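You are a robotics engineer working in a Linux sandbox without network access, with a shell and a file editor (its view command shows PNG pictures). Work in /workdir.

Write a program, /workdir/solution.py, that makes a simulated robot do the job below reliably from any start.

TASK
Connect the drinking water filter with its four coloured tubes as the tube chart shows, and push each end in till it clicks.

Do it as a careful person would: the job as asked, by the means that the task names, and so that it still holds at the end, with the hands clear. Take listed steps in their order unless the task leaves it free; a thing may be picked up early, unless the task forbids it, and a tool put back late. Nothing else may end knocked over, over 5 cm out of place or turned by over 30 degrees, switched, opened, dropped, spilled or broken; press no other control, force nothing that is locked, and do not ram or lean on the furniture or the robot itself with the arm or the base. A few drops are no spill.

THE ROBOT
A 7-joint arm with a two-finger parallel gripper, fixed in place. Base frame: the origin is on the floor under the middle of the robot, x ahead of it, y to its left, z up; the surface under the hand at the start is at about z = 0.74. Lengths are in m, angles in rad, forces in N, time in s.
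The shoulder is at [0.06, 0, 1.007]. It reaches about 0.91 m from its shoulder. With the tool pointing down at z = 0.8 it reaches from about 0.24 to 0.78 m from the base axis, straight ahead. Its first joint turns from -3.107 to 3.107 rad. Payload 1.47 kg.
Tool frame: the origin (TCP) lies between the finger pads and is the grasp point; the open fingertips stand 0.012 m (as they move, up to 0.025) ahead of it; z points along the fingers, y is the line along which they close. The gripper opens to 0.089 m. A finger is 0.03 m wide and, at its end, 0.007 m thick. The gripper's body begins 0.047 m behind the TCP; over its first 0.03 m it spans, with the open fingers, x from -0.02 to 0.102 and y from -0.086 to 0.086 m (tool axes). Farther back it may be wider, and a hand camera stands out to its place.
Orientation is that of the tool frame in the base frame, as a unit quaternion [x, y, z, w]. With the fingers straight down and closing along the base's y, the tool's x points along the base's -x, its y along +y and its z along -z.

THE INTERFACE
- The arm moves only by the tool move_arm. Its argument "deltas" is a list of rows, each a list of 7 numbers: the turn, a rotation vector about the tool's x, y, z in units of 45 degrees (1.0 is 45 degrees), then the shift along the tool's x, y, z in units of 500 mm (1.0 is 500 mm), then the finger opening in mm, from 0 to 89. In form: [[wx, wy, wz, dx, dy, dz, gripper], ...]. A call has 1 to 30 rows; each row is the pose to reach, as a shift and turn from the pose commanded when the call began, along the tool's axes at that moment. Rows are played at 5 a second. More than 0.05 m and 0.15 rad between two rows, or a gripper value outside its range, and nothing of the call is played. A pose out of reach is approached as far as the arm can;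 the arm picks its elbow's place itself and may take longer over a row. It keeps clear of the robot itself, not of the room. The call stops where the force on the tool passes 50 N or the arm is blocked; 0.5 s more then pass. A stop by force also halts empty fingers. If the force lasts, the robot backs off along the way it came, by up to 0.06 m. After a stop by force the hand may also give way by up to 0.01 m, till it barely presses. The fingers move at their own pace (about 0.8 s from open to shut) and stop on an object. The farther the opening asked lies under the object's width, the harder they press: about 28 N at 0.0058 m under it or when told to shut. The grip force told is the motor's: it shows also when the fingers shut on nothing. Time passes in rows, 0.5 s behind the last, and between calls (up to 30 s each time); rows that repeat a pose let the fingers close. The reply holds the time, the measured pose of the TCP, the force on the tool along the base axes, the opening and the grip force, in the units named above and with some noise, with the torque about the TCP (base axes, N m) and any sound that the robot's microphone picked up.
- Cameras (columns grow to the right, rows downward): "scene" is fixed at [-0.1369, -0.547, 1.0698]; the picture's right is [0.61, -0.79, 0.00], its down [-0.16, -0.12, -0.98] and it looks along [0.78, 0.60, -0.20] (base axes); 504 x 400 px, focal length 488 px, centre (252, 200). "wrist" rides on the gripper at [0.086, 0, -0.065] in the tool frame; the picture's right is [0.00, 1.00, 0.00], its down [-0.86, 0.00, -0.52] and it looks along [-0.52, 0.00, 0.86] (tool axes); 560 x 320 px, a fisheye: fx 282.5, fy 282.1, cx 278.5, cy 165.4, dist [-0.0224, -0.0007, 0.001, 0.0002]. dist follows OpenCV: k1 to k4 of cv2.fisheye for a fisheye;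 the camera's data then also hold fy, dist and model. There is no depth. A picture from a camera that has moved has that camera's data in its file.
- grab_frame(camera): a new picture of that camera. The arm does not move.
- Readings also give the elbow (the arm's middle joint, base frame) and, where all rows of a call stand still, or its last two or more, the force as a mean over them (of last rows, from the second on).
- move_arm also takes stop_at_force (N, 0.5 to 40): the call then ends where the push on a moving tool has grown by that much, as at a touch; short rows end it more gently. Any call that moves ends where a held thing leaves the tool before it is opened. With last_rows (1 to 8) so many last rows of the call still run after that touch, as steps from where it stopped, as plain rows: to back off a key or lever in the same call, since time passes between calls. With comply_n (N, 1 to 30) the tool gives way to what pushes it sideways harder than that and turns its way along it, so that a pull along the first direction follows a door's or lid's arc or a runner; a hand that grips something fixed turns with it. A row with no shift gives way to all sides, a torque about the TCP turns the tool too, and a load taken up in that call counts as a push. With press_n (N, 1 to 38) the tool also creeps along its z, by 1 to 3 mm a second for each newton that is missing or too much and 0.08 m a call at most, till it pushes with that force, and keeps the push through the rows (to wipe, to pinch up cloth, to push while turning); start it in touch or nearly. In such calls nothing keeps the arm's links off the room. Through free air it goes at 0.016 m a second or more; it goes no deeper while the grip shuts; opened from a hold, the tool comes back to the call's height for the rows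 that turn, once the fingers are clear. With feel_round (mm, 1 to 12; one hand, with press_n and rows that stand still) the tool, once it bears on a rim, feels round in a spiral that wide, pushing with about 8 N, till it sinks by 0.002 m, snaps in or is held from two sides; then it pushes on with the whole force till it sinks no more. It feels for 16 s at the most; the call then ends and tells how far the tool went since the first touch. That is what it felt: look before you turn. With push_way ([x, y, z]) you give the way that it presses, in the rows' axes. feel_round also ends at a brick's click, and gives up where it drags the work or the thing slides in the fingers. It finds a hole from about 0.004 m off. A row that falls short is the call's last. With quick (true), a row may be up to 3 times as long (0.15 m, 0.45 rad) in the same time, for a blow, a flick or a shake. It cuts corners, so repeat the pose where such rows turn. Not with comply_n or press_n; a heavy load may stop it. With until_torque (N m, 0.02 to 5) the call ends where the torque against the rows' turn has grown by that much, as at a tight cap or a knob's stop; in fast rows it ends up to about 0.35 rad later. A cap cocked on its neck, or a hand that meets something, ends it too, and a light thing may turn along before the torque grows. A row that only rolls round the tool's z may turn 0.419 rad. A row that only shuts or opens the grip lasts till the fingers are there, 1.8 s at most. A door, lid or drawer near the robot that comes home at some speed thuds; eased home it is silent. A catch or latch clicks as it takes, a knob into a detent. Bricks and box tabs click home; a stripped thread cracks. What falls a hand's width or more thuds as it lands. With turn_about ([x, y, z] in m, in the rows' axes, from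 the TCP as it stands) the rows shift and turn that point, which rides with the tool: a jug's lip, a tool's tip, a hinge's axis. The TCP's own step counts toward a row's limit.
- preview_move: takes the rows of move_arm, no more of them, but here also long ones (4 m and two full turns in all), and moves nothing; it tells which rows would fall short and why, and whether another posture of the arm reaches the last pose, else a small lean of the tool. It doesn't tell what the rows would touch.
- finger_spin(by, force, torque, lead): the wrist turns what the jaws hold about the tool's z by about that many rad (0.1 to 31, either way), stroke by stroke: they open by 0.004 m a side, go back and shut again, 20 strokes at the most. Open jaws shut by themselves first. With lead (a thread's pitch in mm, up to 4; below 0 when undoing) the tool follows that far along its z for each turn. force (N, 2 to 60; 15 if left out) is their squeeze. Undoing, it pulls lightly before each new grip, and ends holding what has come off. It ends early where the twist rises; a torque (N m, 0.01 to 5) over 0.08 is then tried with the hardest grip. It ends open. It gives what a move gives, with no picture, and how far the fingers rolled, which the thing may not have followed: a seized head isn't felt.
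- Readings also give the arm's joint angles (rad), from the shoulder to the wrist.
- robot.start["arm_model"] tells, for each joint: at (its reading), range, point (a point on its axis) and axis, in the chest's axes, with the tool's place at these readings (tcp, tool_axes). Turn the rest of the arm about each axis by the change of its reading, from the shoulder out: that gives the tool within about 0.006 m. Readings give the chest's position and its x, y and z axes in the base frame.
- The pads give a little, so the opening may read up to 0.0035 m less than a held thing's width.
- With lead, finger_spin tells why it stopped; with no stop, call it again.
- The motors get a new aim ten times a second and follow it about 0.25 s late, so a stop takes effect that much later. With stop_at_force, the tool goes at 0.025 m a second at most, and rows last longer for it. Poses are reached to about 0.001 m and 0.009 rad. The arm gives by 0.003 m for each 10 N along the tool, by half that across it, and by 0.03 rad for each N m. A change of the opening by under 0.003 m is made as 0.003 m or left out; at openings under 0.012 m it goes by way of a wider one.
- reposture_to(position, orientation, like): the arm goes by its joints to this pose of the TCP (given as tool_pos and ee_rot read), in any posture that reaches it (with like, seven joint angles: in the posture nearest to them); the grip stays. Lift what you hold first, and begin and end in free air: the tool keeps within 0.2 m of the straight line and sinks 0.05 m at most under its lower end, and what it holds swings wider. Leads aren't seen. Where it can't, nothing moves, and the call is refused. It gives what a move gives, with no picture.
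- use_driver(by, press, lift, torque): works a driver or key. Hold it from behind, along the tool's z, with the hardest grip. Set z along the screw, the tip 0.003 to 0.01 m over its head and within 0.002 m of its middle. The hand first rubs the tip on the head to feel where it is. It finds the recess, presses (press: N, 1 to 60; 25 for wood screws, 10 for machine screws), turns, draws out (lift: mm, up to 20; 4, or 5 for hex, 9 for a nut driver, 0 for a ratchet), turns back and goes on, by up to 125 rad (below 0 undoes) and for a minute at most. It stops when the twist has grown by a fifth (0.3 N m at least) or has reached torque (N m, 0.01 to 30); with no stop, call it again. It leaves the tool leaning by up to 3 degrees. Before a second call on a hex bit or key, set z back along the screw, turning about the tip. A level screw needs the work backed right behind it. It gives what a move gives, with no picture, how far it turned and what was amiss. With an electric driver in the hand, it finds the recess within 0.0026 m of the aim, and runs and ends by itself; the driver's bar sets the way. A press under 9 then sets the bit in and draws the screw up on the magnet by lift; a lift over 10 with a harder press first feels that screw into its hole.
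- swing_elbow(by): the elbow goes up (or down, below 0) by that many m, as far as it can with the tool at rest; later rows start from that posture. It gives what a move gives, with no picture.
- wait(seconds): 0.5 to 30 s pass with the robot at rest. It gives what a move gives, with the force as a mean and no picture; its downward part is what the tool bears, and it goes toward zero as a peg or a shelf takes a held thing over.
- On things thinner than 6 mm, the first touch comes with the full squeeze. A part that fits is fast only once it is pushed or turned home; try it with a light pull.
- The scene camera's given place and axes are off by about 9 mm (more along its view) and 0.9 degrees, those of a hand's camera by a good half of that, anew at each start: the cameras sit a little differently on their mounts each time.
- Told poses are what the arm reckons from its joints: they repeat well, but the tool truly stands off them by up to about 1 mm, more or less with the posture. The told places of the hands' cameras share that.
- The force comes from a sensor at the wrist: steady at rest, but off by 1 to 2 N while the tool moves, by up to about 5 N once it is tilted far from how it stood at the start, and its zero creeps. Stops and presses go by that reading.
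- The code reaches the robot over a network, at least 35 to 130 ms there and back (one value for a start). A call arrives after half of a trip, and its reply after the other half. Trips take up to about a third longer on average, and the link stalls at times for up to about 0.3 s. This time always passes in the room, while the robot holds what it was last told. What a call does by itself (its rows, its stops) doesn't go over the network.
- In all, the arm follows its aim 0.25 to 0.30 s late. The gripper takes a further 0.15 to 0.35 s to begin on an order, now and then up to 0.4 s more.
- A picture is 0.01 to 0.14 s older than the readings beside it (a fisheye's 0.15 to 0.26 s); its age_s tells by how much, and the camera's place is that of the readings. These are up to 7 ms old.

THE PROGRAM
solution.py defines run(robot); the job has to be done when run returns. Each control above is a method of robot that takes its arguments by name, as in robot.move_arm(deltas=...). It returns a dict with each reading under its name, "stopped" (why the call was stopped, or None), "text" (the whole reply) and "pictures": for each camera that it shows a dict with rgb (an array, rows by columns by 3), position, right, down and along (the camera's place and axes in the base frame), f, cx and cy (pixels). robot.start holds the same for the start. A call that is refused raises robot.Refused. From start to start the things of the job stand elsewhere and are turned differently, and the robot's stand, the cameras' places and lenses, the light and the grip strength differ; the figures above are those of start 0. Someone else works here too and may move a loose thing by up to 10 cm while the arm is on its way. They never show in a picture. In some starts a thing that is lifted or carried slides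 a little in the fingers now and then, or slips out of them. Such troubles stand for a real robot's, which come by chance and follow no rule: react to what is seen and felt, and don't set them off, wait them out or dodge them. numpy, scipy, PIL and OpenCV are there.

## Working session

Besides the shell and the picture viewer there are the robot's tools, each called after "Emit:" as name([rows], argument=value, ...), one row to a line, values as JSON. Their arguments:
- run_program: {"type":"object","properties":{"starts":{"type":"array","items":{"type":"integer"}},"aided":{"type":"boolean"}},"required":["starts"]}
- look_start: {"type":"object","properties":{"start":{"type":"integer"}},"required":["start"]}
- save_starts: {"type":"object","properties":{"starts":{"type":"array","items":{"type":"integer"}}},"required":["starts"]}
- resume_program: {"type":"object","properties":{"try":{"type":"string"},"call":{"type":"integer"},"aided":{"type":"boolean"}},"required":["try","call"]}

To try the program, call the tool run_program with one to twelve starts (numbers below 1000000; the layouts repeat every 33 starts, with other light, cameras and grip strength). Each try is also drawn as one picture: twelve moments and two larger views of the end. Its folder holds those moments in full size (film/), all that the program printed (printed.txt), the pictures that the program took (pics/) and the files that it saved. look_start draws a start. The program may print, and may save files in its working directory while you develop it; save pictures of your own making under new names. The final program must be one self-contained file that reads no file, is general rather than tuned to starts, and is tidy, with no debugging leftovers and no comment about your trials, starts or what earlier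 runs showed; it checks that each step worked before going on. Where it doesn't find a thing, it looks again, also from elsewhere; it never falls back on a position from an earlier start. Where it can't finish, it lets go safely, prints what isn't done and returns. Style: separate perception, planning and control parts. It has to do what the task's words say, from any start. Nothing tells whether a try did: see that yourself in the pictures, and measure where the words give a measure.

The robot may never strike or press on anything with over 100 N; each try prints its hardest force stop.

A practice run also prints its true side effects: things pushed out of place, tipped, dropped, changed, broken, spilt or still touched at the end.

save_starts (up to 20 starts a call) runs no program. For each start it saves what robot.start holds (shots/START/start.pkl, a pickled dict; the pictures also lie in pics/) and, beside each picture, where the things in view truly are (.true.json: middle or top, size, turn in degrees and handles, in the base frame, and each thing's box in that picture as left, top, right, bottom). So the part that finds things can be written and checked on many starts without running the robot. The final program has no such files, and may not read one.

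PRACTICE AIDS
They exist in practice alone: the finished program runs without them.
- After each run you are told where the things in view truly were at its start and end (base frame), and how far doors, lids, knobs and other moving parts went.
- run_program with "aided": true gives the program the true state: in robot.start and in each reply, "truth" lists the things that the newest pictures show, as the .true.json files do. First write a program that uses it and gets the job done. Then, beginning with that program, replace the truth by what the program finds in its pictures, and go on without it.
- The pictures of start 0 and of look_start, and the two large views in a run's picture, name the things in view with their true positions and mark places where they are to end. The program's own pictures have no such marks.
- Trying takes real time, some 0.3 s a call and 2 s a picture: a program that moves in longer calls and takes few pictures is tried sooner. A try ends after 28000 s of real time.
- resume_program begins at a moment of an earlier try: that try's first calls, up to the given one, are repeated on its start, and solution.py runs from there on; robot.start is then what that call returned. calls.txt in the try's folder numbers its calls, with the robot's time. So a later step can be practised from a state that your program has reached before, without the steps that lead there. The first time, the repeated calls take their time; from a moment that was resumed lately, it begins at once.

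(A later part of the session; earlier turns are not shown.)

```bash
cd /workdir && cat pk.py | head -20; ls runs/015_start10/film; python3 pk.py viz/a.png 3 0.75 runs/015_start10/05[3-5]_*.pkl runs/015_start10/175_*.pkl runs/015_start1/106_*.pkl runs/015_start12/171_*.pkl
```

```text
import sys,glob,pickle,cv2,numpy as np
# pk.py out cols scale files...
out,cols,sc=sys.argv[1],int(sys.argv[2]),float(sys.argv[3])
ims=[]
for f in sys.argv[4:]:
    im=cv2.resize(pickle.load(open(f,'rb'))['pic']['rgb'][...,::-1].copy(),None,fx=sc,fy=sc,interpolation=cv2.INTER_CUBIC)
    cv2.putText(im,f.split('/')[-1][:-4],(3,14),0,0.5,(255,0,255),1); ims.append(im)
h=max(i.shape[0] for i in ims); w=max(i.shape[1] for i in ims); rows=(len(ims)+cols-1)//cols
M=np.zeros((rows*h,cols*w,3),np.uint8)
for k,i in enumerate(ims): M[k//cols*h:k//cols*h+i.shape[0],k%cols*w:k%cols*w+i.shape[1]]=i
cv2.imwrite(out,M)
00_0s.png
01_42s.png
02_117s.png
03_177s.png
04_254s.png
05_429s.png
06_602s.png
07_937s.png
08_1107s.png
09_1292s.png
10_1590s.png
11_1785s.png
```

View /workdir/viz/a.png

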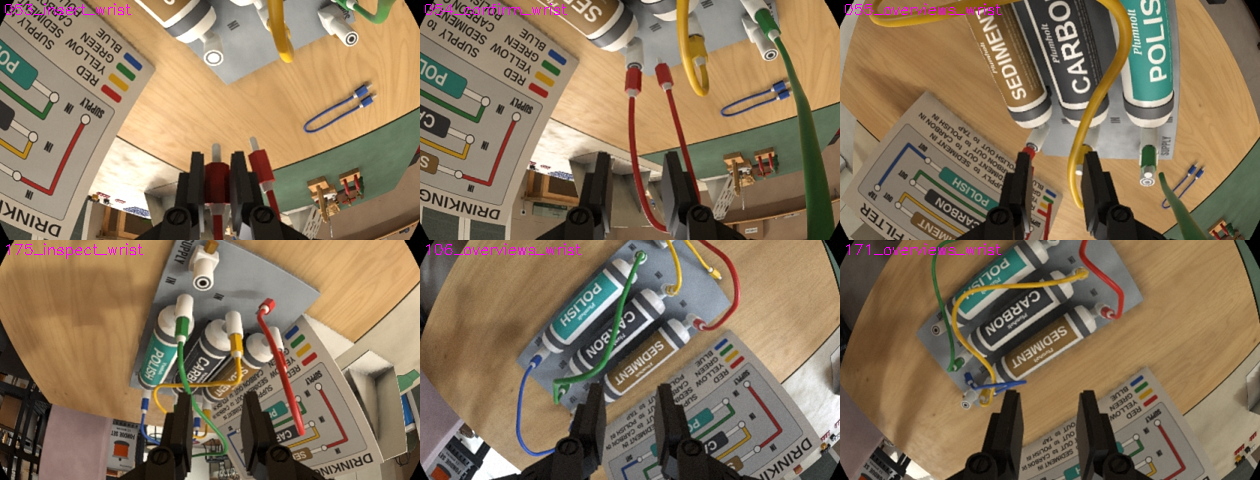

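```bash
cd /workdir && wc -l src/*.py dev/dbg.py && cat src/a_head.py src/b_view.py src/g_geom.py
```

```text
   93 src/a_head.py
   88 src/b_view.py
  131 src/c_filter.py
   24 src/d_colour.py
  206 src/e_ends.py
  133 src/g_geom.py
  126 src/h_room.py
  269 src/i_plan.py
   75 src/k_arm.py
  411 src/l_job.py
   25 dev/dbg.py
 1581 total
import itertools
from collections import namedtuple

import cv2
import numpy as np
from scipy.optimize import least_squares
from scipy.spatial import cKDTree
from scipy.spatial.transform import Rotation

UP = np.array([0.0, 0.0, 1.0])
TABLE_Z = 0.74

# The tube chart. When one end is held stem down, the other hangs `aside` of it and `drop` lower;
# `sway` tells how far the bend between them may lean over.
Tube = namedtuple("Tube", "colour ports length aside drop sway")
TUBES = (Tube("yellow", ("SEDIMENT OUT", "CARBON IN"), 0.38, 0.068, 0.137, 0.25),
         Tube("green", ("CARBON OUT", "POLISH IN"), 0.38, 0.068, 0.137, 0.25),
         Tube("red", ("SUPPLY", "SEDIMENT IN"), 0.28, 0.034, 0.021, 0.1),
         Tube("blue", ("POLISH OUT", "TAP"), 0.28, 0.034, 0.021, 0.1))

PORTS = {
    "SUPPLY": (-0.072, 0.185), "POLISH IN": (-0.072, 0.125), "CARBON IN": (0.0, 0.125),
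    "SEDIMENT IN": (0.072, 0.125), "POLISH OUT": (-0.072, -0.125), "CARBON OUT": (0.0, -0.125),
    "SEDIMENT OUT": (0.072, -0.125), "TAP": (0.072, -0.185),
}
PORT_HEIGHT, BOARD_HEIGHT = 0.0763, 0.012
SLEEVE_LENGTH, SLEEVE_RADIUS, STEM_LENGTH = 0.025, 0.008, 0.016
# Front, back (along the axis, from the sleeve's front), radius, and whether it is coloured.
END_PARTS = ((STEM_LENGTH, 0.0, 0.0033, 0), (0.0, -SLEEVE_LENGTH, SLEEVE_RADIUS, 1),
             (-SLEEVE_LENGTH, -0.0285, 0.0055, 0), (-0.0285, -0.0325, 0.0043, 0), (-0.0325, -0.1, 0.0032, 1))
LYING_HEIGHT = 0.0074
MIN_MATCH = 0.55
OPENING, APPROACH = 0.031, 0.04
PADS, FINGERS = 18, 28
CARRY_Z, STATION_Z, SWING_HEIGHT, HOVER_PITCH = 1.05, 1.09, 0.07, -0.38
# Views for calibrating the hand camera: place along the filter, distance, azimuth and tilt in degrees.
SURVEY = ((0.14, 0.2, 140, 35), (0.14, 0.17, 60, 5), (0.0, 0.21, 0, 5), (-0.14, 0.17, -60, 5), (-0.14, 0.2, -140, 35))
SCAN = ((0.52, 0.38), (0.35, 0.25), (0.55, 0.12), (0.32, 0.0), (0.55, -0.12), (0.35, -0.25), (0.52, -0.38))
STRETCH = (0.16, 0.632)
SLEEVE_WIDTHS, TUBE_WIDTHS = (0.0125, 0.0195), (0.002, 0.009)
HOME_HEIGHT = 0.0028
ROUNDS, ATTEMPTS = 3, 3
MAX_TWIST = np.radians(165)
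SHOULDER = np.array([0.06, 0.0, 1.007])
CAMERA_AT = np.array([0.086, 0.0, -0.065])
CAMERA_PITCH = np.radians(31.2)


def unit(v):
    v = np.asarray(v, float)
    return v / (np.linalg.norm(v, axis=-1, keepdims=True) + 1e-12)


def wrap(angle):
    return (angle + np.pi) % (2 * np.pi) - np.pi


def heading(azimuth):
    return np.array([np.cos(azimuth), np.sin(azimuth), 0.0])


def azimuth_of(vector):
    return np.arctan2(vector[1], vector[0])


def turn(vector):
    return Rotation.from_rotvec(vector).as_matrix()


def hand_frame(azimuth, pitch=0.0, roll=0.0):
    """Tool axes with the camera towards `azimuth`; a positive pitch raises the camera."""
    (ca, cp, cr), (sa, sp, sr) = np.cos([azimuth, pitch, roll]), np.sin([azimuth, pitch, roll])
    return np.array([[ca, -sa, 0], [sa, ca, 0], [0, 0, 1]]) @ [[cp, sp * sr, sp * cr], [0, -cr, sr], [sp, -cp * sr, -cp * cr]]


def hand_angles(frame):
    azimuth, pitch, roll = Rotation.from_matrix(frame).as_euler("ZYX")
    return np.array([azimuth, -pitch, wrap(roll - np.pi)])



def hand_balls(opening):
    """The hand as balls (x, y, z, radius) in the tool frame; the pads come first, then the links."""
    pads = [(x, side * (opening / 2 + 0.0035), z, 0.0035)
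            for side in (-1, 1) for x in (-0.0115, 0.0, 0.0115) for z in (0.0215, 0.012, 0.002)]
    links = [(x, side * (opening / 2 + y), z, radius) for side in (-1, 1) for x, y, z, radius in (
        (-0.008, 0.007, -0.009, 0.008), (0.008, 0.007, -0.009, 0.008), (0.0, 0.011, -0.025, 0.016),
        (0.0, 0.02, -0.042, 0.016), (0.0, 0.036, -0.058, 0.017))]
    body = [(0.0, y, z, radius) for y in (-0.018, 0.018) for z, radius in ((-0.08, 0.032), (-0.115, 0.039))]
    wrist = [(0.0, 0.0, z, 0.05) for z in (-0.16, -0.205, -0.25)]
    camera = [(0.095, 0.0, -0.08, 0.024), (0.072, 0.0, -0.1, 0.013), (0.052, 0.0, -0.117, 0.013)]
    return np.array(pads + links + body + wrist + camera)

class View:
    """One picture with its camera's pose, corrected for the error of the camera's mount."""

    def __init__(self, picture, mount=np.zeros(6), cast=np.ones(3)):
        self.rgb, self.cast = picture["rgb"], cast
        self.clear = np.ones(self.rgb.shape[:2], np.uint8)
        self.shares, self.thicknesses = {}, {}
        left, _, right = np.linalg.svd(np.column_stack([picture[k] for k in ("right", "down", "along")]))
        self.told_axes, self.told_place = left @ right, np.array(picture["position"], float)
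        self.focal = np.array([picture["f"], picture.get("fy", picture["f"])])
        self.centre = np.array([picture["cx"], picture["cy"]])
        self.dist = picture.get("dist")
        self.remount(mount)

    def remount(self, mount):
        self.place = self.told_place + self.told_axes @ mount[:3]
        self.axes = self.told_axes @ turn(mount[3:])

    def _stretch(self, angle):
        a2, k = angle * angle, self.dist
        return 1 + a2 * (k[0] + a2 * (k[1] + a2 * (k[2] + a2 * k[3])))

    def project(self, points):
        q = (np.asarray(points) - self.place) @ self.axes
        if self.dist is None:
            return q[..., :2] / np.maximum(q[..., 2:], 1e-3) * self.focal + self.centre
        radius = np.hypot(q[..., 0], q[..., 1]) + 1e-12
        angle = np.arctan2(radius, q[..., 2])
        return q[..., :2] * (angle * self._stretch(angle) / radius)[..., None] * self.focal + self.centre

    def pixels(self, points):
        return np.rint(self.project(points)).astype(int)

    def ray(self, pixels):
        m = (np.asarray(pixels, float) - self.centre) / self.focal
        if self.dist is None:
            return unit(np.concatenate([m, np.ones_like(m[..., :1])], -1)) @ self.axes.T
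        radius = np.linalg.norm(m, axis=-1) + 1e-12
        angle = radius
        for _ in range(6):
            angle = radius / self._stretch(angle)
        local = np.concatenate([m * (np.sin(angle) / radius)[..., None], np.cos(angle)[..., None]], -1)
        return local @ self.axes.T

    def on_level(self, pixels, z):
        ray = self.ray(pixels)
        return self.place + ray * ((z - self.place[2]) / np.minimum(ray[..., 2], -1e-3))[..., None]

    def sample(self, points, image=None):
        """The picture's values where a 2-d array of points is seen."""
        uv = self.project(points).astype(np.float32)
        return cv2.remap(self.rgb if image is None else image, uv[..., 0], uv[..., 1], cv2.INTER_LINEAR)

    def plan(self, xs, ys, z, image=None):
        """The picture as a map of the level z."""
        x, y = np.meshgrid(xs, ys, indexing="ij")
        return self.sample(np.stack([x, y, np.full_like(x, z)], -1), image)

    def hide(self, centres, radii):
        """Mark what balls in front of the camera cover."""
        for uv, centre, radius in zip(self.project(centres), centres, radii):
            size = 1.2 * self.focal[0] * radius / np.linalg.norm(centre - self.place)
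            cv2.circle(self.clear, (int(uv[0]), int(uv[1])), int(size) + 2, 0, -1)

    def shows(self, pixels):
        inside = np.all((pixels >= 0) & (pixels < self.clear.shape[::-1]), axis=1)
        inside[inside] = self.clear[pixels[inside, 1], pixels[inside, 0]] > 0
        return inside

    def values(self, image, points):
        """An image's values where points are seen; nan where they are hidden."""
        uv = self.pixels(points)
        shown = self.shows(uv)
        uv[~shown] = 0
        return np.where(shown, image[uv[:, 1], uv[:, 0]], np.nan)

    def share(self, colour):
        if colour not in self.shares:
            self.shares[colour] = colour_share(cv2.GaussianBlur(self.rgb.astype(np.float32), (0, 0), 0.7) / self.cast, colour)
        return self.shares[colour]

    def thickness(self, colour):
        """Each pixel's distance from the edge of a colour."""
        if colour not in self.thicknesses:
            mask = cv2.medianBlur((self.share(colour) > 0.5).astype(np.uint8), 3)
            self.thicknesses[colour] = cv2.distanceTransform(mask, cv2.DIST_L2, cv2.DIST_MASK_PRECISE)
        return self.thicknesses[colour]


class Pose:
    """A place of the TCP with the hand's azimuth (not wrapped, as the wrist has stops), pitch and roll."""

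    def __init__(self, position, angles):
        self.position, self.angles = np.array(position, float), np.array([*angles, 0.0][:3], float)
        self.frame = hand_frame(*self.angles)

    @staticmethod
    def holding(point, target, angles):
        """The pose that puts a point of the tool frame on a target."""
        pose = Pose(target, angles)
        pose.position -= pose.frame @ point
        return pose

    def at(self, points):
        return self.position + np.asarray(points) @ self.frame.T

    def shifted(self, shift):
        return Pose(self.position + shift, self.angles)

    def backed(self, distance):
        return self.shifted(-distance * self.frame[:, 2])

    def levelled(self, most):
        return Pose(self.position, [self.angles[0], *np.clip(self.angles[1:], -most, most)])

    def distance(self, other):
        return np.linalg.norm(self.position - other.position) + 0.1 * np.linalg.norm(self.angles - other.angles)

    def towards(self, goal, step=0.04, turn_step=0.12):
        """Evenly spaced poses on the way to a goal."""
        shift, swing = goal.position - self.position, goal.angles - self.angles
        count = int(max(1, np.ceil(np.linalg.norm(shift) / step), np.ceil(np.abs(swing).sum() / turn_step)))
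        return [Pose(self.position + shift * k / count, self.angles + swing * k / count) for k in range(1, count + 1)]

    def bearing(self):
        return azimuth_of(self.position - SHOULDER)

    def stretch(self):
        """How far the wrist is from the shoulder."""
        back = SHOULDER - self.at([0.0, 0.0, -0.247])
        along = back @ self.frame[:, 2]
        return np.hypot(along, np.sqrt(max(back @ back - along ** 2, 0)) - 0.076)

    def strain(self):
        """0 for a pose that is easily reached, up to 1 at the arm's limits, infinite beyond."""
        stretch, twist = self.stretch(), abs(self.angles[0] - self.bearing())
        if not STRETCH[0] <= stretch <= STRETCH[1] or twist > MAX_TWIST + 0.02:
            return np.inf
        return max(0.0, (stretch - 0.58) / 0.05, (0.24 - stretch) / 0.08, (twist - 2.6) / 0.5)

    def unwound(self, near=None):
        """The same pose with its azimuth within the wrist's stops, on the side of the azimuth `near`."""
        near = self.bearing() if near is None else near
        azimuth = np.clip(near + wrap(self.angles[0] - near), self.bearing() - MAX_TWIST, self.bearing() + MAX_TWIST)
        return Pose(self.position, [azimuth, *self.angles[1:]])

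    def in_reach(self):
        """The nearest pose towards or away from the shoulder that the arm reaches."""
        pose = self
        for _ in range(6):
            excess = pose.stretch() - np.clip(pose.stretch(), *STRETCH)
            if excess:
                pose = pose.shifted(-1.1 * excess * heading(pose.bearing()))
        return pose


def viewpoint(target, distance, azimuth, tilt):
    """The pose from which the hand camera sees a target above the fingers, looking `tilt` off the vertical."""
    sight = CAMERA_PITCH - 0.14
    return Pose.holding(CAMERA_AT + distance * np.array([-np.sin(sight), 0.0, np.cos(sight)]), target, [azimuth, sight - tilt])


class Hold:
    """How an end sits in the fingers: its shoulder and axis in the tool frame."""

    def __init__(self, shoulder, lean):
        self.shoulder, self.lean = np.array(shoulder, float), lean
        self.axis = np.array([np.sin(lean), 0.0, np.cos(lean)])
        self.back = np.array([np.cos(lean), 0.0, -np.sin(lean)])

    @staticmethod
    def planned(lean, depth):
        """The fingers' corners reach `depth` past the axis and stay clear of the port when the end is home."""
        hold = Hold([-0.015, 0.0, 0.025], lean)
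        hold.shoulder += depth * hold.back + ((depth + 0.0066) * np.tan(lean) + 0.003) * hold.axis
        return hold

    @staticmethod
    def centred(lean, depth):
        """The middle of the sleeve lies at the middle of the fingertips, whose corners reach `depth` past it."""
        hold = Hold([0.0, 0.0, 0.025], lean)
        hold.shoulder += (depth - 0.015 * abs(np.cos(lean))) * hold.back + SLEEVE_LENGTH / 2 * hold.axis
        return hold

    @staticmethod
    def pressing(lean):
        """The "shoulder" is the place of the fingertips that bears on a sleeve's back."""
        return Hold([0.011, 0.0, 0.025], max(lean, 0.5))

    @staticmethod
    def taken(pose, end):
        """The hold after the fingers have centred an end at this pose."""
        middle, axis = (end.middle - pose.position) @ pose.frame * [1, 0, 1], unit(end.axis @ pose.frame * [1, 0, 1])
        return Hold(middle + axis * SLEEVE_LENGTH / 2, np.arctan2(axis[0], axis[2]))

    def on(self, end, side, near=None):
        """The pose that holds an end so, with the hand towards `side` of it."""
        back = unit(side - end.axis * (side @ end.axis))
        frame = (np.outer(end.axis, self.axis) + np.outer(back, self.back)
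                 + np.outer(np.cross(end.axis, back), np.cross(self.axis, self.back)))
        angles = Pose(end.shoulder - frame @ self.shoulder, hand_angles(frame)).unwound(near).angles
        return Pose.holding(self.shoulder - self.axis * SLEEVE_LENGTH / 2, end.middle, angles)

    def upright(self, shoulder, azimuth):
        """The pose that holds the end stem down."""
        return Pose.holding(self.shoulder, shoulder, [azimuth, -self.lean])

    def end(self, pose):
        return End(pose.at(self.shoulder), pose.frame @ self.axis)



def holds(kind, leans, depths):
    """Holds with their costs, from the costs of leans (in degrees) and of depths."""
    return [(kind(np.radians(lean), depth), leans[lean] + depths[depth]) for lean in leans for depth in depths]


FIRST_HOLDS = holds(Hold.planned, {32: 0.3, 39: 0.0, 45: 0.2, 53: 1.2}, {0.0064: 0.4, 0.011: 0.0})
SECOND_HOLDS = holds(Hold.planned, {25: 0.8, 32: 0.0, 39: 0.1, 45: 0.4, 52: 1.2}, {0.0064: 0.9, 0.012: 0.0})
MOVING_HOLDS = holds(Hold.centred, {45: 0.6, 65: 0.0, 85: 0.0, 105: 0.3}, {0.0052: 0.4, 0.011: 0.0})
PIECE_HOLDS = holds(Hold.centred, {70: 0.5, 90: 0.0}, {0.0052: 0.0})
```

```bash
cd /workdir && cat src/h_room.py
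```

```text
def arch(first, second, length):
    """Points along a tube of this length that runs between two ends."""
    a, b = (end.shoulder - 0.033 * end.axis for end in (first, second))
    t = np.linspace(0, 1, 40)[:, None]
    for reach in np.arange(0.02, 0.3, 0.01):
        points = (1 - t) ** 3 * a + 3 * (1 - t) * t * ((1 - t) * (a - reach * first.axis) + t * (b - reach * second.axis)) + t ** 3 * b
        if np.linalg.norm(np.diff(points, axis=0), axis=1).sum() > length:
            break
    return points


def hanging_tube(tube, plug, end):
    """Points that cover where a half-connected tube may be: its bend sags outwards and may lean to a side."""
    points = arch(plug, end, tube.length)
    rise = np.maximum(points[:, 2] - np.linspace(points[0, 2], points[-1, 2], len(points)), 0)
    out = heading(azimuth_of(end.middle - plug.middle))
    leans = [a * out + b * tube.sway * np.cross(UP, out) - c * tube.sway * UP
             for a, b, c in ((0.1, 0, 0), (0.25, 0, 0.8), (0.15, -1, 0.4), (0.15, 1, 0.4))]
    return np.concatenate([points + (rise ** 1.5 / np.sqrt(rise.max() + 1e-6))[:, None] * lean for lean in leans])


class Room:
    """What the hand has to keep off: solid things, and the tubes, which give way."""

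    def __init__(self, filter_, ends=(), tubes=()):
        self.filter, self.ends, self.tube_points = filter_, list(ends), list(tubes)
        self.sleeves = np.array([end.shoulder - d * end.axis for end in ends for d in (0.003, 0.013, 0.023)]).reshape(-1, 3)
        self.tubes = cKDTree(np.concatenate([np.zeros((1, 3)), *tubes]))

    def adding(self, ends=(), tubes=()):
        return Room(self.filter, self.ends + list(ends), self.tube_points + list(tubes))

    def floor(self, point):
        """The height of the board or the table under a point."""
        x, y, _ = np.abs(self.filter.to_local(point))
        return self.filter.table_z + (BOARD_HEIGHT if x < 0.112 and y < 0.215 else 0.0)

    def solid(self, points):
        """Distance from the table, the filter, the sleeves and the chart."""
        x, y, z = np.moveaxis(self.filter.to_local(points), -1, 0)
        row, mirrored, side = x - np.clip(np.rint(x / 0.072), -1, 1) * 0.072, x * np.sign(y) + 0.072, np.abs(y)

        def outside(*gaps):
            return np.sqrt(sum(np.maximum(gap, 0) ** 2 for gap in gaps))

        parts = [z, outside(np.abs(x) - 0.112, side - 0.215, z - BOARD_HEIGHT),
                 outside(np.hypot(row, z - 0.045) - 0.027, side - 0.108),
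                 outside(np.hypot(row, side - 0.125) - 0.0105, z - PORT_HEIGHT),
                 outside(np.hypot(mirrored, side - 0.185) - 0.0105, z - PORT_HEIGHT),
                 outside(np.abs(mirrored) - 0.014, np.abs(side - 0.192) - 0.021, z - 0.042),
                 outside(0.94 * (0.135 - x) + 0.34 * z, side - 0.27, z - 0.28)]
        parts += [np.linalg.norm(points - sleeve, axis=-1) - 0.009 for sleeve in self.sleeves]
        return np.min(parts, axis=0)

    def gaps(self, poses):
        """For each pose and each ball of the hand: the gap to the solid things, and to the tubes."""
        balls = hand_balls(OPENING)
        centres = np.array([pose.at(balls[:, :3]) for pose in poses])
        return self.solid(centres) - balls[:, 3], self.tubes.query(centres, distance_upper_bound=0.1)[0] - 0.0035 - balls[:, 3]

    def tightness(self, poses, pad_gap=0.002):
        """For each pose: 0 with room all round the hand, more where it is tight, infinite where it collides."""
        solid, soft = self.gaps(poses)
        pads, rest = solid[:, :PADS].min(1), solid[:, PADS:].min(1)
        cost = (2 * np.clip(1 - rest / 0.015, 0, 1) ** 2 + np.clip(1 - soft.min(1) / 0.012, 0, 2) ** 2
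                + 4 * np.clip(-soft[:, :PADS].min(1) / 0.002, 0, 1))
        return np.where((pads < pad_gap) | (rest < 0.003), np.inf, cost + 0.7 * np.clip(1 - (pads - pad_gap) / 0.006, 0, 1))



class Scene:
    """What is known of the filter and the tubes."""

    def __init__(self, filter_):
        self.filter, self.plugged, self.proud = filter_, set(), set()
        self.places = {tube: [] for tube in TUBES}
        self.lying = {tube: np.zeros((0, 3)) for tube in TUBES}
        self.hanging = {}

    def plugs(self, tube):
        return [End(self.filter.port(port), -UP) for port in tube.ports if port in self.plugged]

    def record(self, port, height):
        """Keep how high a sleeve stands in a port: home, proud of it, or not there at all."""
        self.plugged = self.plugged | {port} if np.isfinite(height) else self.plugged - {port}
        self.proud = self.proud | {port} if HOME_HEIGHT < height < np.inf else self.proud - {port}

    def move_filter(self, filter_):
        for tube, end in self.hanging.items():
            self.hanging[tube] = End(filter_.to_base(self.filter.to_local(end.shoulder)), filter_.axes @ self.filter.axes.T @ end.axis)
        self.filter = filter_

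    def crowding(self, tube, top):
        """For each of AZIMUTHS: how much a plugged tube leads towards a hand at its port."""
        return 3 * np.maximum(np.cos(AZIMUTHS - azimuth_of(self.course(tube).mean(0) - top)), 0)

    def course(self, tube):
        """Points along a tube."""
        plugs = self.plugs(tube)
        if len(plugs) == 2:
            return arch(*plugs, tube.length)
        return hanging_tube(tube, plugs[0], self.hanging[tube]) if plugs else self.lying[tube]

    def room(self, without=None):
        tubes = [tube for tube in TUBES if tube is not without]
        ends = [plug for tube in TUBES for plug in self.plugs(tube)]
        ends += [self.hanging[tube] for tube in tubes if len(self.plugs(tube)) == 1]
        return Room(self.filter, ends, [self.course(tube) for tube in tubes])

    def free(self, points):
        """Whether a loose end or tube can be at these points."""
        x, y, z = points.T
        inside = (x > 0.15) & (x < 0.95) & (np.abs(y) < 0.6) & (z > self.filter.table_z) & (z < 1.0)
        plugs = [End(self.filter.port(port) + UP * height, -UP) for port in self.plugged for height in (0.0, 0.008)]
        inside[inside] = Room(self.filter, plugs).solid(points[inside]) > 0.003
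        return inside

    def note(self, views):
        """Keep what some views show of the tubes that lie on the table."""
        for tube in TUBES:
            if not self.plugs(tube):
                old = self.lying[tube]
                unseen = np.isnan([view.values(view.clear, old) for view in views]).sum(0) > len(views) - 2
                seen = lying_tube(views, tube.colour, self.filter.table_z + 0.005, self.free)
                self.lying[tube] = np.concatenate([old[unseen], seen])
```

```bash
cd /workdir && cat src/i_plan.py
```

```text
Grasp = namedtuple("Grasp", "cost end hold side pose approach")
Swing = namedtuple("Swing", "cost grasp around azimuth")
AZIMUTHS = np.radians(np.arange(-225, 226, 7.5))


def through(start, *goals):
    """Evenly spaced poses, all in reach, from a start through some goals."""
    poses = [pose.in_reach() for a, b in zip((start,) + goals, goals) if a.distance(b) > 1e-6 for pose in a.towards(b)]
    return poses[:-1] + [goals[-1]]


def plan_route(start, goal, room):
    """Poses that lead to a goal: the shortest of the direct and the raised ways that keeps off everything.

    The hand stands about upright for wide turns, as the wrist may flip over otherwise.
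    """
    most = 0.25 if abs(goal.angles[0] - start.angles[0]) > 0.6 else np.pi
    solid, soft = room.gaps([start, goal])
    solid_margin, soft_margin = np.minimum(solid.min(0) - 0.001, 0.03), np.minimum(soft.min(0) - 0.001, 0.03)
    best_cost, best = np.inf, None
    for height, leave, arrive in itertools.product((0.0, 0.88, 0.96, 1.03, 1.09), (0.0, 0.07), (0.0, 0.07)):
        near = start.backed(leave), goal.backed(arrive)
        raised = [pose.shifted(UP * max(height - pose.position[2], 0)).levelled(most) for pose in near]
        path = through(start, near[0], *raised, near[1], goal)
        if len(path) < best_cost:
            solid, soft = room.gaps(path)
            cost = len(path) + 5000 * max((solid_margin - solid).max(), 0) + 1500 * max((soft_margin - soft).max(), 0)
            best_cost, best = min((best_cost, best), (cost, path), key=lambda option: option[0])
    return best


def plan_views(target, start, room, tilt, avoid=()):
    """Two poses that see a target from different ways, `tilt` off the vertical if they can."""
    poses = [viewpoint(target, distance, azimuth, t) for azimuth in AZIMUTHS[::2]
             for t in np.radians([-10, 5, 20, 35, 50, 62]) for distance in (0.19, 0.24, 0.3)]
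    poses = [pose for pose in poses if pose.strain() < 0.9]
    if len(poses) < 2:
        return []
    offsets = np.array([pose.at(CAMERA_AT) - target for pose in poses])
    sights = unit(offsets)
    lines = target + sights[:, None] * np.linspace(0.02, 0.19, 20)[:, None]
    solid, soft = (gaps.min(1) for gaps in room.gaps(poses))
    cost = (3 * np.clip(1 - room.solid(lines).min(1) / 0.012, 0, 1) + 6 * np.clip(1 - soft / 0.035, 0, 2)
            + np.where(solid < 0.015, np.inf, 0) + 2 * (np.arccos(sights[:, 2]) - tilt) ** 2
            + 8 * np.linalg.norm(offsets, axis=1) + 0.5 * np.array([pose.strain() for pose in poses]))
    for sight in avoid:
        cost += 2 * np.clip((sights @ sight - 0.85) / 0.15, 0, 1)
    angles = np.array([pose.angles for pose in poses])
    parallax = np.arccos(np.clip(sights @ sights.T, -1, 1))
    total = (cost + 0.15 * np.abs(angles - start.angles).sum(1))[:, None] + cost + 6 * np.clip(0.75 - parallax, 0, 1)
    total += 0.3 * np.abs(angles[:, None] - angles).sum(-1)
    first, second = np.unravel_index(total.argmin(), total.shape)
    return [poses[first], poses[second]] if np.isfinite(total.min()) else []


def grasps_of(end, room, choices, failed=(), steps=36):
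    """All ways to take an end that the hand has room and reach for, the best first; those like a failed pose last."""
    top = unit(np.cross(np.cross(end.axis, UP + [1e-4, 0, 0]), end.axis))
    sides = [turn(end.axis * angle) @ top for angle in np.arange(steps) * 2 * np.pi / steps]
    options = []
    for (hold, cost), side in itertools.product(choices, sides):
        if (hold.axis[2] * end.axis + hold.back[2] * side)[2] > -0.45:
            continue
        pose = hold.on(end, side)
        approach = unit(UP * (1 - abs(end.axis[2])) - pose.frame[:, 2] * abs(end.axis[2]))
        cost += abs(pose.angles[2]) + max(pose.strain(), pose.shifted(approach * APPROACH).strain())
        cost += sum(3 * np.exp(-np.sum((other.frame - pose.frame) ** 2) / 0.3) for other in failed
                    if np.linalg.norm(other.position - pose.position) < 0.03)
        if np.isfinite(cost):
            options.append(Grasp(cost, end, hold, side, pose, approach))
    if not options:
        return []
    poses = [option.pose.shifted(option.approach * d) for option in options for d in (0.0, 0.018, APPROACH)]
    tight = room.tightness(poses).reshape(-1, 3).max(1)
    return sorted((option._replace(cost=option.cost + t) for option, t in zip(options, tight) if np.isfinite(t)),
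                  key=lambda option: option.cost)


def insertion_costs(hold, top, room):
    """For each of AZIMUTHS: how hard it is to push a held end into the port at `top` from there and to leave."""
    poses = [hold.upright(top, azimuth) for azimuth in AZIMUTHS]
    away = [pose.backed(0.06) for pose in poses]
    strain = [max(pose.strain(), other.strain(), pose.shifted(UP * 0.04).strain()) for pose, other in zip(poses, away)]
    return strain + np.maximum(room.tightness(poses, -0.004), room.tightness(away))


def swings(grasp, plug, top, costs):
    """Ways to bring a second end over to a port, round either side of the plug.

    The tube has to lead away from the hand all the way, or it winds round it, and should twist little.
    """
    def winding(angle):
        return np.clip((np.abs(angle - np.pi) - 1.6) / 0.5, 0, None) ** 2

    begin = azimuth_of(grasp.end.middle - plug.middle)
    short_way = wrap(azimuth_of(top - plug.shoulder) - begin)
    hand_turn = AZIMUTHS - grasp.pose.angles[0]
    lead = (begin + np.pi - grasp.pose.angles[0]) % (2 * np.pi)
    for around in (short_way, short_way - np.sign(short_way) * 2 * np.pi):
        total = (grasp.cost + costs + winding(lead) + winding(lead + around - hand_turn)
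                 + 0.1 * (2 * around - hand_turn) ** 2 + 0.15 * np.abs(hand_turn) + 0.2 * abs(around))
        yield Swing(total.min(), grasp, around, AZIMUTHS[total.argmin()])


def plan_second(tube, end, plug, top, room, failed=(), rough=False, known=None):
    """The best grasp of a half-connected tube's free end with its swing over to a port, or None."""
    known = {} if known is None else known
    choices, steps, tries = (SECOND_HOLDS[3:4], 18, 3) if rough else (SECOND_HOLDS, 36, 40)
    options = []
    for grasp in grasps_of(end, room.adding(tubes=[hanging_tube(tube, plug, end)]), choices, failed, steps):
        key = tuple(grasp.hold.shoulder)
        if key not in known:
            known[key] = insertion_costs(grasp.hold, top, room)
        options += [swing for swing in swings(grasp, plug, top, known[key]) if np.isfinite(swing.cost)]
    best = None
    for swing in sorted(options, key=lambda swing: swing.cost)[:tries]:
        if best and swing.cost >= best.cost:
            break
        hold, start = swing.grasp.hold, swing.grasp.pose
        path = through(start, *swing_path(hold, start, plug, top, swing))[2:]
        brushing = np.clip(1 - room.gaps(path)[1].min(1) / 0.008, 0, 3)
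        if not best or swing.cost + brushing.sum() < best.cost:
            best = swing._replace(cost=swing.cost + brushing.sum())
    return best


def swing_path(hold, start, plug, top, swing):
    """Poses that take a second end round its plug and over a port, keeping the tube off the hand."""
    around, azimuth = swing.around, swing.azimuth
    begin = hold.end(start).middle - plug.shoulder
    radius, span = max(np.linalg.norm(begin[:2]), 0.055), np.linalg.norm(top - plug.shoulder)
    arc = np.sign(around) * max(abs(around) - 0.8 * np.arccos(min(radius / span, 1)), 0)
    points = [radius * heading(azimuth_of(begin) + angle) for angle in np.linspace(0, arc, 2 + int(abs(arc) / 0.2))]
    points = np.concatenate([points, np.linspace(points[-1], top - plug.shoulder, 13)[1:]])
    progress = np.cumsum([0, *np.linalg.norm(np.diff(points, axis=0), axis=1)])
    turned = np.unwrap(np.arctan2(points[:, 1], points[:, 0]))
    turned -= turned[0]
    azimuths = start.angles[0] + turned + (azimuth - start.angles[0] - turned[-1]) * progress / progress[-1]
    azimuths = np.clip(azimuths, *sorted((start.angles[0], azimuth)))
    poses = [start.shifted(UP * 0.02)]
    for point, angle in zip(plug.shoulder + points[:-1] + UP * SWING_HEIGHT, azimuths):
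        beyond = max(np.cos(angle - azimuth_of(point - SHOULDER)), 0)
        poses.append(Pose.holding(hold.shoulder, point, [angle, -hold.lean + beyond * (hold.lean + 0.1)]).in_reach())
    return poses + [Pose.holding(hold.shoulder, top + UP * SWING_HEIGHT, [azimuth, HOVER_PITCH])]


def hanging_end(tube, top, azimuth, room):
    """Where the free end of a tube comes to rest when the other is plugged in and it hangs towards an azimuth."""
    shoulder = top + tube.aside * heading(azimuth) - UP * tube.drop
    shoulder[2] = max(shoulder[2], room.floor(shoulder) + STEM_LENGTH)
    return End(shoulder, -UP - (0.13 + 1.5 * tube.drop) * heading(azimuth))


def hanging_azimuth(hand_azimuth, side):
    """A free end hangs on the tool's +y or -y side, a little away from the hand."""
    return hand_azimuth - side * np.radians(103)


def hanging_side(view, tube, end, azimuth, room):
    """On which side of the hand a view shows the free end of a held tube: 1, -1, or 0 if it is unclear."""
    areas = [colour_near(view, tube.colour, hanging_end(tube, end.shoulder, hanging_azimuth(azimuth, side), room).middle, 0.04)
             for side in (1, -1)]
    print(" areas", np.round(np.array(areas) * 1e6))  #DBG
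    return int(np.sign(areas[0] - areas[1])) if max(areas) > 3 * min(areas) + 6e-5 else 0


class FirstPlanner:
    """Chooses the port and the hand's azimuth for a tube's first end, so that its second end is easy to fetch."""

    def __init__(self, tube, room):
        self.tube, self.room, self.later = tube, room, {}
        self.ways = np.radians(np.arange(0, 360, 15))
        for port, other in (tube.ports, tube.ports[::-1]):
            plug, known = End(room.filter.port(port), -UP), {}
            costs = np.array([self._second_cost(plug, way, room.filter.port(other), known) for way in self.ways])
            self.later[port] = 0.5 * costs + 0.25 * (np.roll(costs, 1) + np.roll(costs, -1))

    def _second_cost(self, plug, way, top, known):
        end = hanging_end(self.tube, plug.shoulder, way, self.room)
        gap = self.room.solid(end.middle + np.array([[0, 0, 0.012], [0, 0, 0.04]])).min() - SLEEVE_RADIUS
        if gap < 0.004:
            return 30.0
        plan = plan_second(self.tube, end, plug, top, self.room.adding([plug]), rough=True, known=known)
        return 20.0 if plan is None else min(plan.cost, 20.0) + 2 * max(1 - gap / 0.02, 0)

    def best(self, hold, side):
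        """(cost, port, azimuth) for a held end whose tube hangs to this side."""
        plans = []
        for port, later in self.later.items():
            costs = (insertion_costs(hold, self.room.filter.port(port), self.room)
                     + np.interp(hanging_azimuth(AZIMUTHS, side), self.ways, later, period=2 * np.pi))
            plans.append((costs.min(), port, AZIMUTHS[costs.argmin()]))
        return min(plans)


def plan_lay_down(start, room):
    """Where to lay a held tube in front of the filter, its stems across the robot's way: first and last shoulder."""
    plans = []
    for x, y, way in itertools.product((0.3, 0.33, 0.36), np.arange(-0.2, 0.21, 0.05), (-1, 1)):
        last = np.array([x, y, room.filter.table_z + LYING_HEIGHT])
        bed = last + np.array([(dx, way * dy, 0) for dx in (-0.06, 0, 0.06) for dy in np.arange(-0.26, 0.08, 0.02)])
        gap = min(room.tubes.query(bed)[0].min(), room.solid(bed + UP * 0.04).min() + 0.01, 0.05)
        first = last - [0, way * 0.2, 0]
        plans.append((-100 * gap + np.linalg.norm((first - start.position)[:2]) + 2 * abs(y) - 5 * x, first, last))
    return min(plans, key=lambda plan: plan[0])[1:]



def plan_first(ends, lying, room, planner, failed):
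    """The best grasp for plugging a loose tube in, as (cost, grasp, side the tube will hang on), or None."""
    plans, known = [], {}
    for end in ends:
        others = [other for other in ends if other is not end]
        rest = others[0].middle if others else lying.mean(0) if len(lying) else end.middle
        for grasp in grasps_of(end, room.adding(others), FIRST_HOLDS, failed)[:40]:
            side = 1 if (rest - end.middle) @ grasp.pose.frame[:, 1] >= 0 else -1
            key = (side, *grasp.hold.shoulder)
            if key not in known:
                known[key] = planner.best(grasp.hold, side)[0]
            plans.append((grasp.cost + known[key] + 5 * (1 - end.match), grasp, side))
    return min(plans, key=lambda plan: plan[0], default=None)


def plan_move(ends, room, failed):
    """The best grasp for just moving a tube, or None."""
    grasps = [grasp for end in ends
              for grasp in grasps_of(end, room.adding([other for other in ends if other is not end]), MOVING_HOLDS, failed)[:1]]
    return min(grasps, key=lambda grasp: grasp.cost + 5 * (1 - grasp.end.match), default=None)


def plan_piece(points, room, failed):
    """The best grasp of a lying tube between its ends, or None."""
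    pieces = straight_pieces(points, room.filter.table_z + LYING_HEIGHT)
    return min((grasp for piece in pieces for grasp in grasps_of(piece, room, PIECE_HOLDS, failed, 1)),
               key=lambda grasp: grasp.cost, default=None)


def inspection_views(filter_, side):
    """Poses that show the plugs at one end of the filter."""
    target = filter_.to_base([0.0, side * 0.14, PORT_HEIGHT + 0.01])
    return [viewpoint(target, 0.25, filter_.pose[3] + side * np.radians(azimuth), 0.85).in_reach() for azimuth in (115, 75, 145)]


def lift_path(hold, start, over, pitch):
    """Poses that raise a held end over a point, level the hand and bring it to a pitch."""
    first = start.shifted(UP * 0.025).in_reach()
    last = Pose.holding(hold.shoulder, over, [start.angles[0], pitch]).in_reach().unwound(start.angles[0])
    return through(start, first, last)


def carry_path(hold, start, goal, filter_):
    """Poses that take a hanging tube from one place to another, round the front of the filter."""
    begin, end = (filter_.to_local(hold.end(pose).shoulder) for pose in (start, goal))
    corners = [begin, [end[0], end[1], begin[2]]]
    if begin[1] * end[1] < 0:
        corners[1:1] = [[min(x, -0.16), y, begin[2]] for x, y in ((begin[0], 0.12 * np.sign(begin[1])), (end[0], 0.12 * np.sign(end[1])))]
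    corners = filter_.to_base(corners)
    progress = np.cumsum([0, *np.linalg.norm(np.diff(corners, axis=0), axis=1)]) + 1e-6
    poses = [Pose.holding(hold.shoulder, corner, start.angles + (goal.angles - start.angles) * part)
             for corner, part in zip(corners, progress / progress[-1])]
    return through(start, *[pose.unwound(pose.angles[0]) for pose in poses], goal)


def station_over(pose):
    """An easy pose high over another."""
    bearing = pose.bearing()
    place = SHOULDER + heading(bearing) * np.clip(np.linalg.norm((pose.position - SHOULDER)[:2]), 0.36, 0.46)
    return Pose([place[0], place[1], STATION_Z], [pose.angles[0], 0.0]).unwound(pose.angles[0])
```

```bash
cd /workdir && cat src/k_arm.py dev/dbg.py
```

```text
class Arm:
    """Moves the hand through poses and keeps the newest readings."""

    def __init__(self, robot):
        self.robot, self.clicks = robot, 0
        self.opening = min(robot.start["gripper_width"], 0.089)
        if robot.start["grip_force"] > 10: self.opening = 0.0  #DBG
        self._read(robot.start, azimuth_of(robot.start["tool_pos"] - SHOULDER) - robot.start["joint angles"][6])
        self.aim = self.pose

    def _read(self, reply, azimuth):
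        self.reply = reply
        self.clicks += any(line.startswith("heard") and ("snap" in line or "click" in line) for line in reply["text"].splitlines())
        self.width, self.force = reply["gripper_width"], np.array(reply["contact_force"], float)
        self.pose = Pose(reply["tool_pos"], hand_angles(Rotation.from_quat(reply["ee_rot"]).as_matrix()))
        self.pose.angles[0] = azimuth + wrap(self.pose.angles[0] - azimuth)

    def _rows(self, poses):
        return [[*map(float, Rotation.from_matrix(self.aim.frame.T @ pose.frame).as_rotvec() / (np.pi / 4)),
                 *map(float, (pose.position - self.aim.position) @ self.aim.frame / 0.5), self.opening * 1000]
                for pose in poses]

    def play(self, poses, **options):
        """Run through poses; False if the arm stopped or fell short."""
        poses = [pose for a, b in zip([self.aim] + poses, poses) for pose in a.towards(b, 0.048, 0.145)]
        for first in range(0, len(poses), 30):
            part = poses[first:first + 30]
            self._read(self.robot.move_arm(deltas=self._rows(part), **options), part[len(part) // 2].angles[0])
            dbg_move(self, part[-1])  #DBG
            if self.reply["stopped"] or "out of reach" in self.reply["text"] or "press_n" in options:
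                self.aim = self.pose
                return False
            self.aim = part[-1]
        return True

    def go(self, *goals, rest=0, step=0.04, **options):
        poses = [self.aim]
        for goal in goals:
            poses += poses[-1].towards(goal, step)
        return self.play(poses[1:] + poses[-1:] * rest, **options)

    def grip(self, opening):
        self.opening = opening
        self.play([self.aim] * 4)

    def drifted(self):
        """Whether the elbow or the wrist has wandered off the upright posture, as they do over many moves."""
        joints = self.reply["joint angles"]
        return abs(joints[2]) > 0.9 or abs(joints[4]) > 1.7 or abs(joints[6] + self.aim.angles[0] - self.aim.bearing()) > 1.7

    def straighten(self, pose, room):
        """Rise into free air and go to a pose there, arriving with the elbow up."""
        self.play(plan_route(self.aim, station_over(self.aim), room))
        if self.pose.position[2] < STATION_Z - 0.06:
            self.go(self.aim.shifted(UP * (STATION_Z - self.aim.position[2])).in_reach())
        like = [pose.bearing(), 0.0, 0.0, 1.8, 0.0, 1.3, pose.bearing() - pose.angles[0]]
        try:
            reply = self.robot.reposture_to(position=pose.position.tolist(), like=[float(angle) for angle in like],
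                                            orientation=Rotation.from_matrix(pose.frame).as_quat().tolist())
        except self.robot.Refused as refusal:
            print("The arm keeps its posture:", refusal)
            return
        self._read(reply, pose.angles[0])
        print("   reposture")  #DBG
        dbg_move(self, pose)  #DBG
        self.aim = self.pose if reply["stopped"] else pose

    def travel(self, goal, room):
        """Take the empty hand to a goal and let it settle there; False if it did not get there."""
        if not self.drifted() and self.play(plan_route(self.aim, goal, room) + [goal] * 2) and not self.drifted():
            return True
        self.straighten(station_over(goal), room)
        return self.play(plan_route(self.aim, goal, room) + [goal] * 2)

import pickle, sys
np.set_printoptions(suppress=True, precision=4, linewidth=200)
DBG = {"n": 0, "truth": None}
def dbg_move(s, goal):
    r = s.reply
    extra = [l for l in r['text'].split('\n') if l.split(':')[0] not in ('t','mean force','tool_pos','ee_rot','contact_force','ft_torque','gripper_width','grip_force','joint angles','elbow','chest position','chest axes',"joints allow a turn about the tool's z of")]
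    print('   t=%.1f' % r['t'], s.pose.position.round(4), np.degrees(s.pose.angles).round().astype(int), 'err', ((s.pose.position - goal.position) * 1000).round(1), 'F', r['contact_force'], 'T', r['ft_torque'], 'w', r['gripper_width'], 'q', np.round(r['joint angles'], 1), 'el %.2f' % r['elbow'][2], *extra)
def dbg_state(job):
    DBG['states'] = DBG.get('states', 0) + 1
    sc = job.scene
    print(' STATE', DBG['states'], 'call', DBG.get('calls'))
    pickle.dump(dict(mount=job.eyes.mount, cast=job.eyes.cast, pose=sc.filter.pose, plugged=sc.plugged, places={t.colour: p for t, p in sc.places.items()}, hanging={t.colour: (e.shoulder, e.axis) for t, e in sc.hanging.items()}, az=job.arm.aim.angles[0]), open('state%02d.pk' % DBG['states'], 'wb'))
def dbg_pic(arm, reply, mount, cast, name=None, cam='wrist'):
    f = sys._getframe(2)
    while f.f_code.co_name in ('look_from', '<listcomp>'): f = f.f_back
    name = name or f.f_code.co_name
    print('   pic', DBG['n'] + 1, name, *[l for l in reply['text'].split('\n') if 'heard' in l]); DBG['n'] += 1; DBG['truth'] = reply.get('truth')
    pickle.dump({'pic': dict(reply['pictures'][cam]), 'p': arm.pose.position, 'R': arm.pose.frame, 'truth': reply.get('truth'), 'w': arm.width, 'mount': mount, 'cast': cast}, open('%03d_%s_%s.pkl' % (DBG['n'], name, cam), 'wb'))
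def dbg_end(e, col, tag=''):
    T = [t for t in DBG['truth'] or [] if t['name'] == col + ' tube end']
    c = e.shoulder - 0.0054 * e.axis
    s = ''
    if T:
        t = min(T, key=lambda t: np.linalg.norm(t['centre'] - c)); s = 'err %s true yaw %s tilt %s' % (np.round((c - t['centre']) * 1000, 1), t.get('yaw'), t.get('tilt'))
    print(' END', tag, col, 'm%.2f' % e.match, e.shoulder.round(4), 'az+90 %.0f' % np.degrees(wrap(np.arctan2(e.axis[1], e.axis[0]) + np.pi / 2)), 'tilt %.1f' % np.degrees(np.arccos(-e.axis[2])), s)
```

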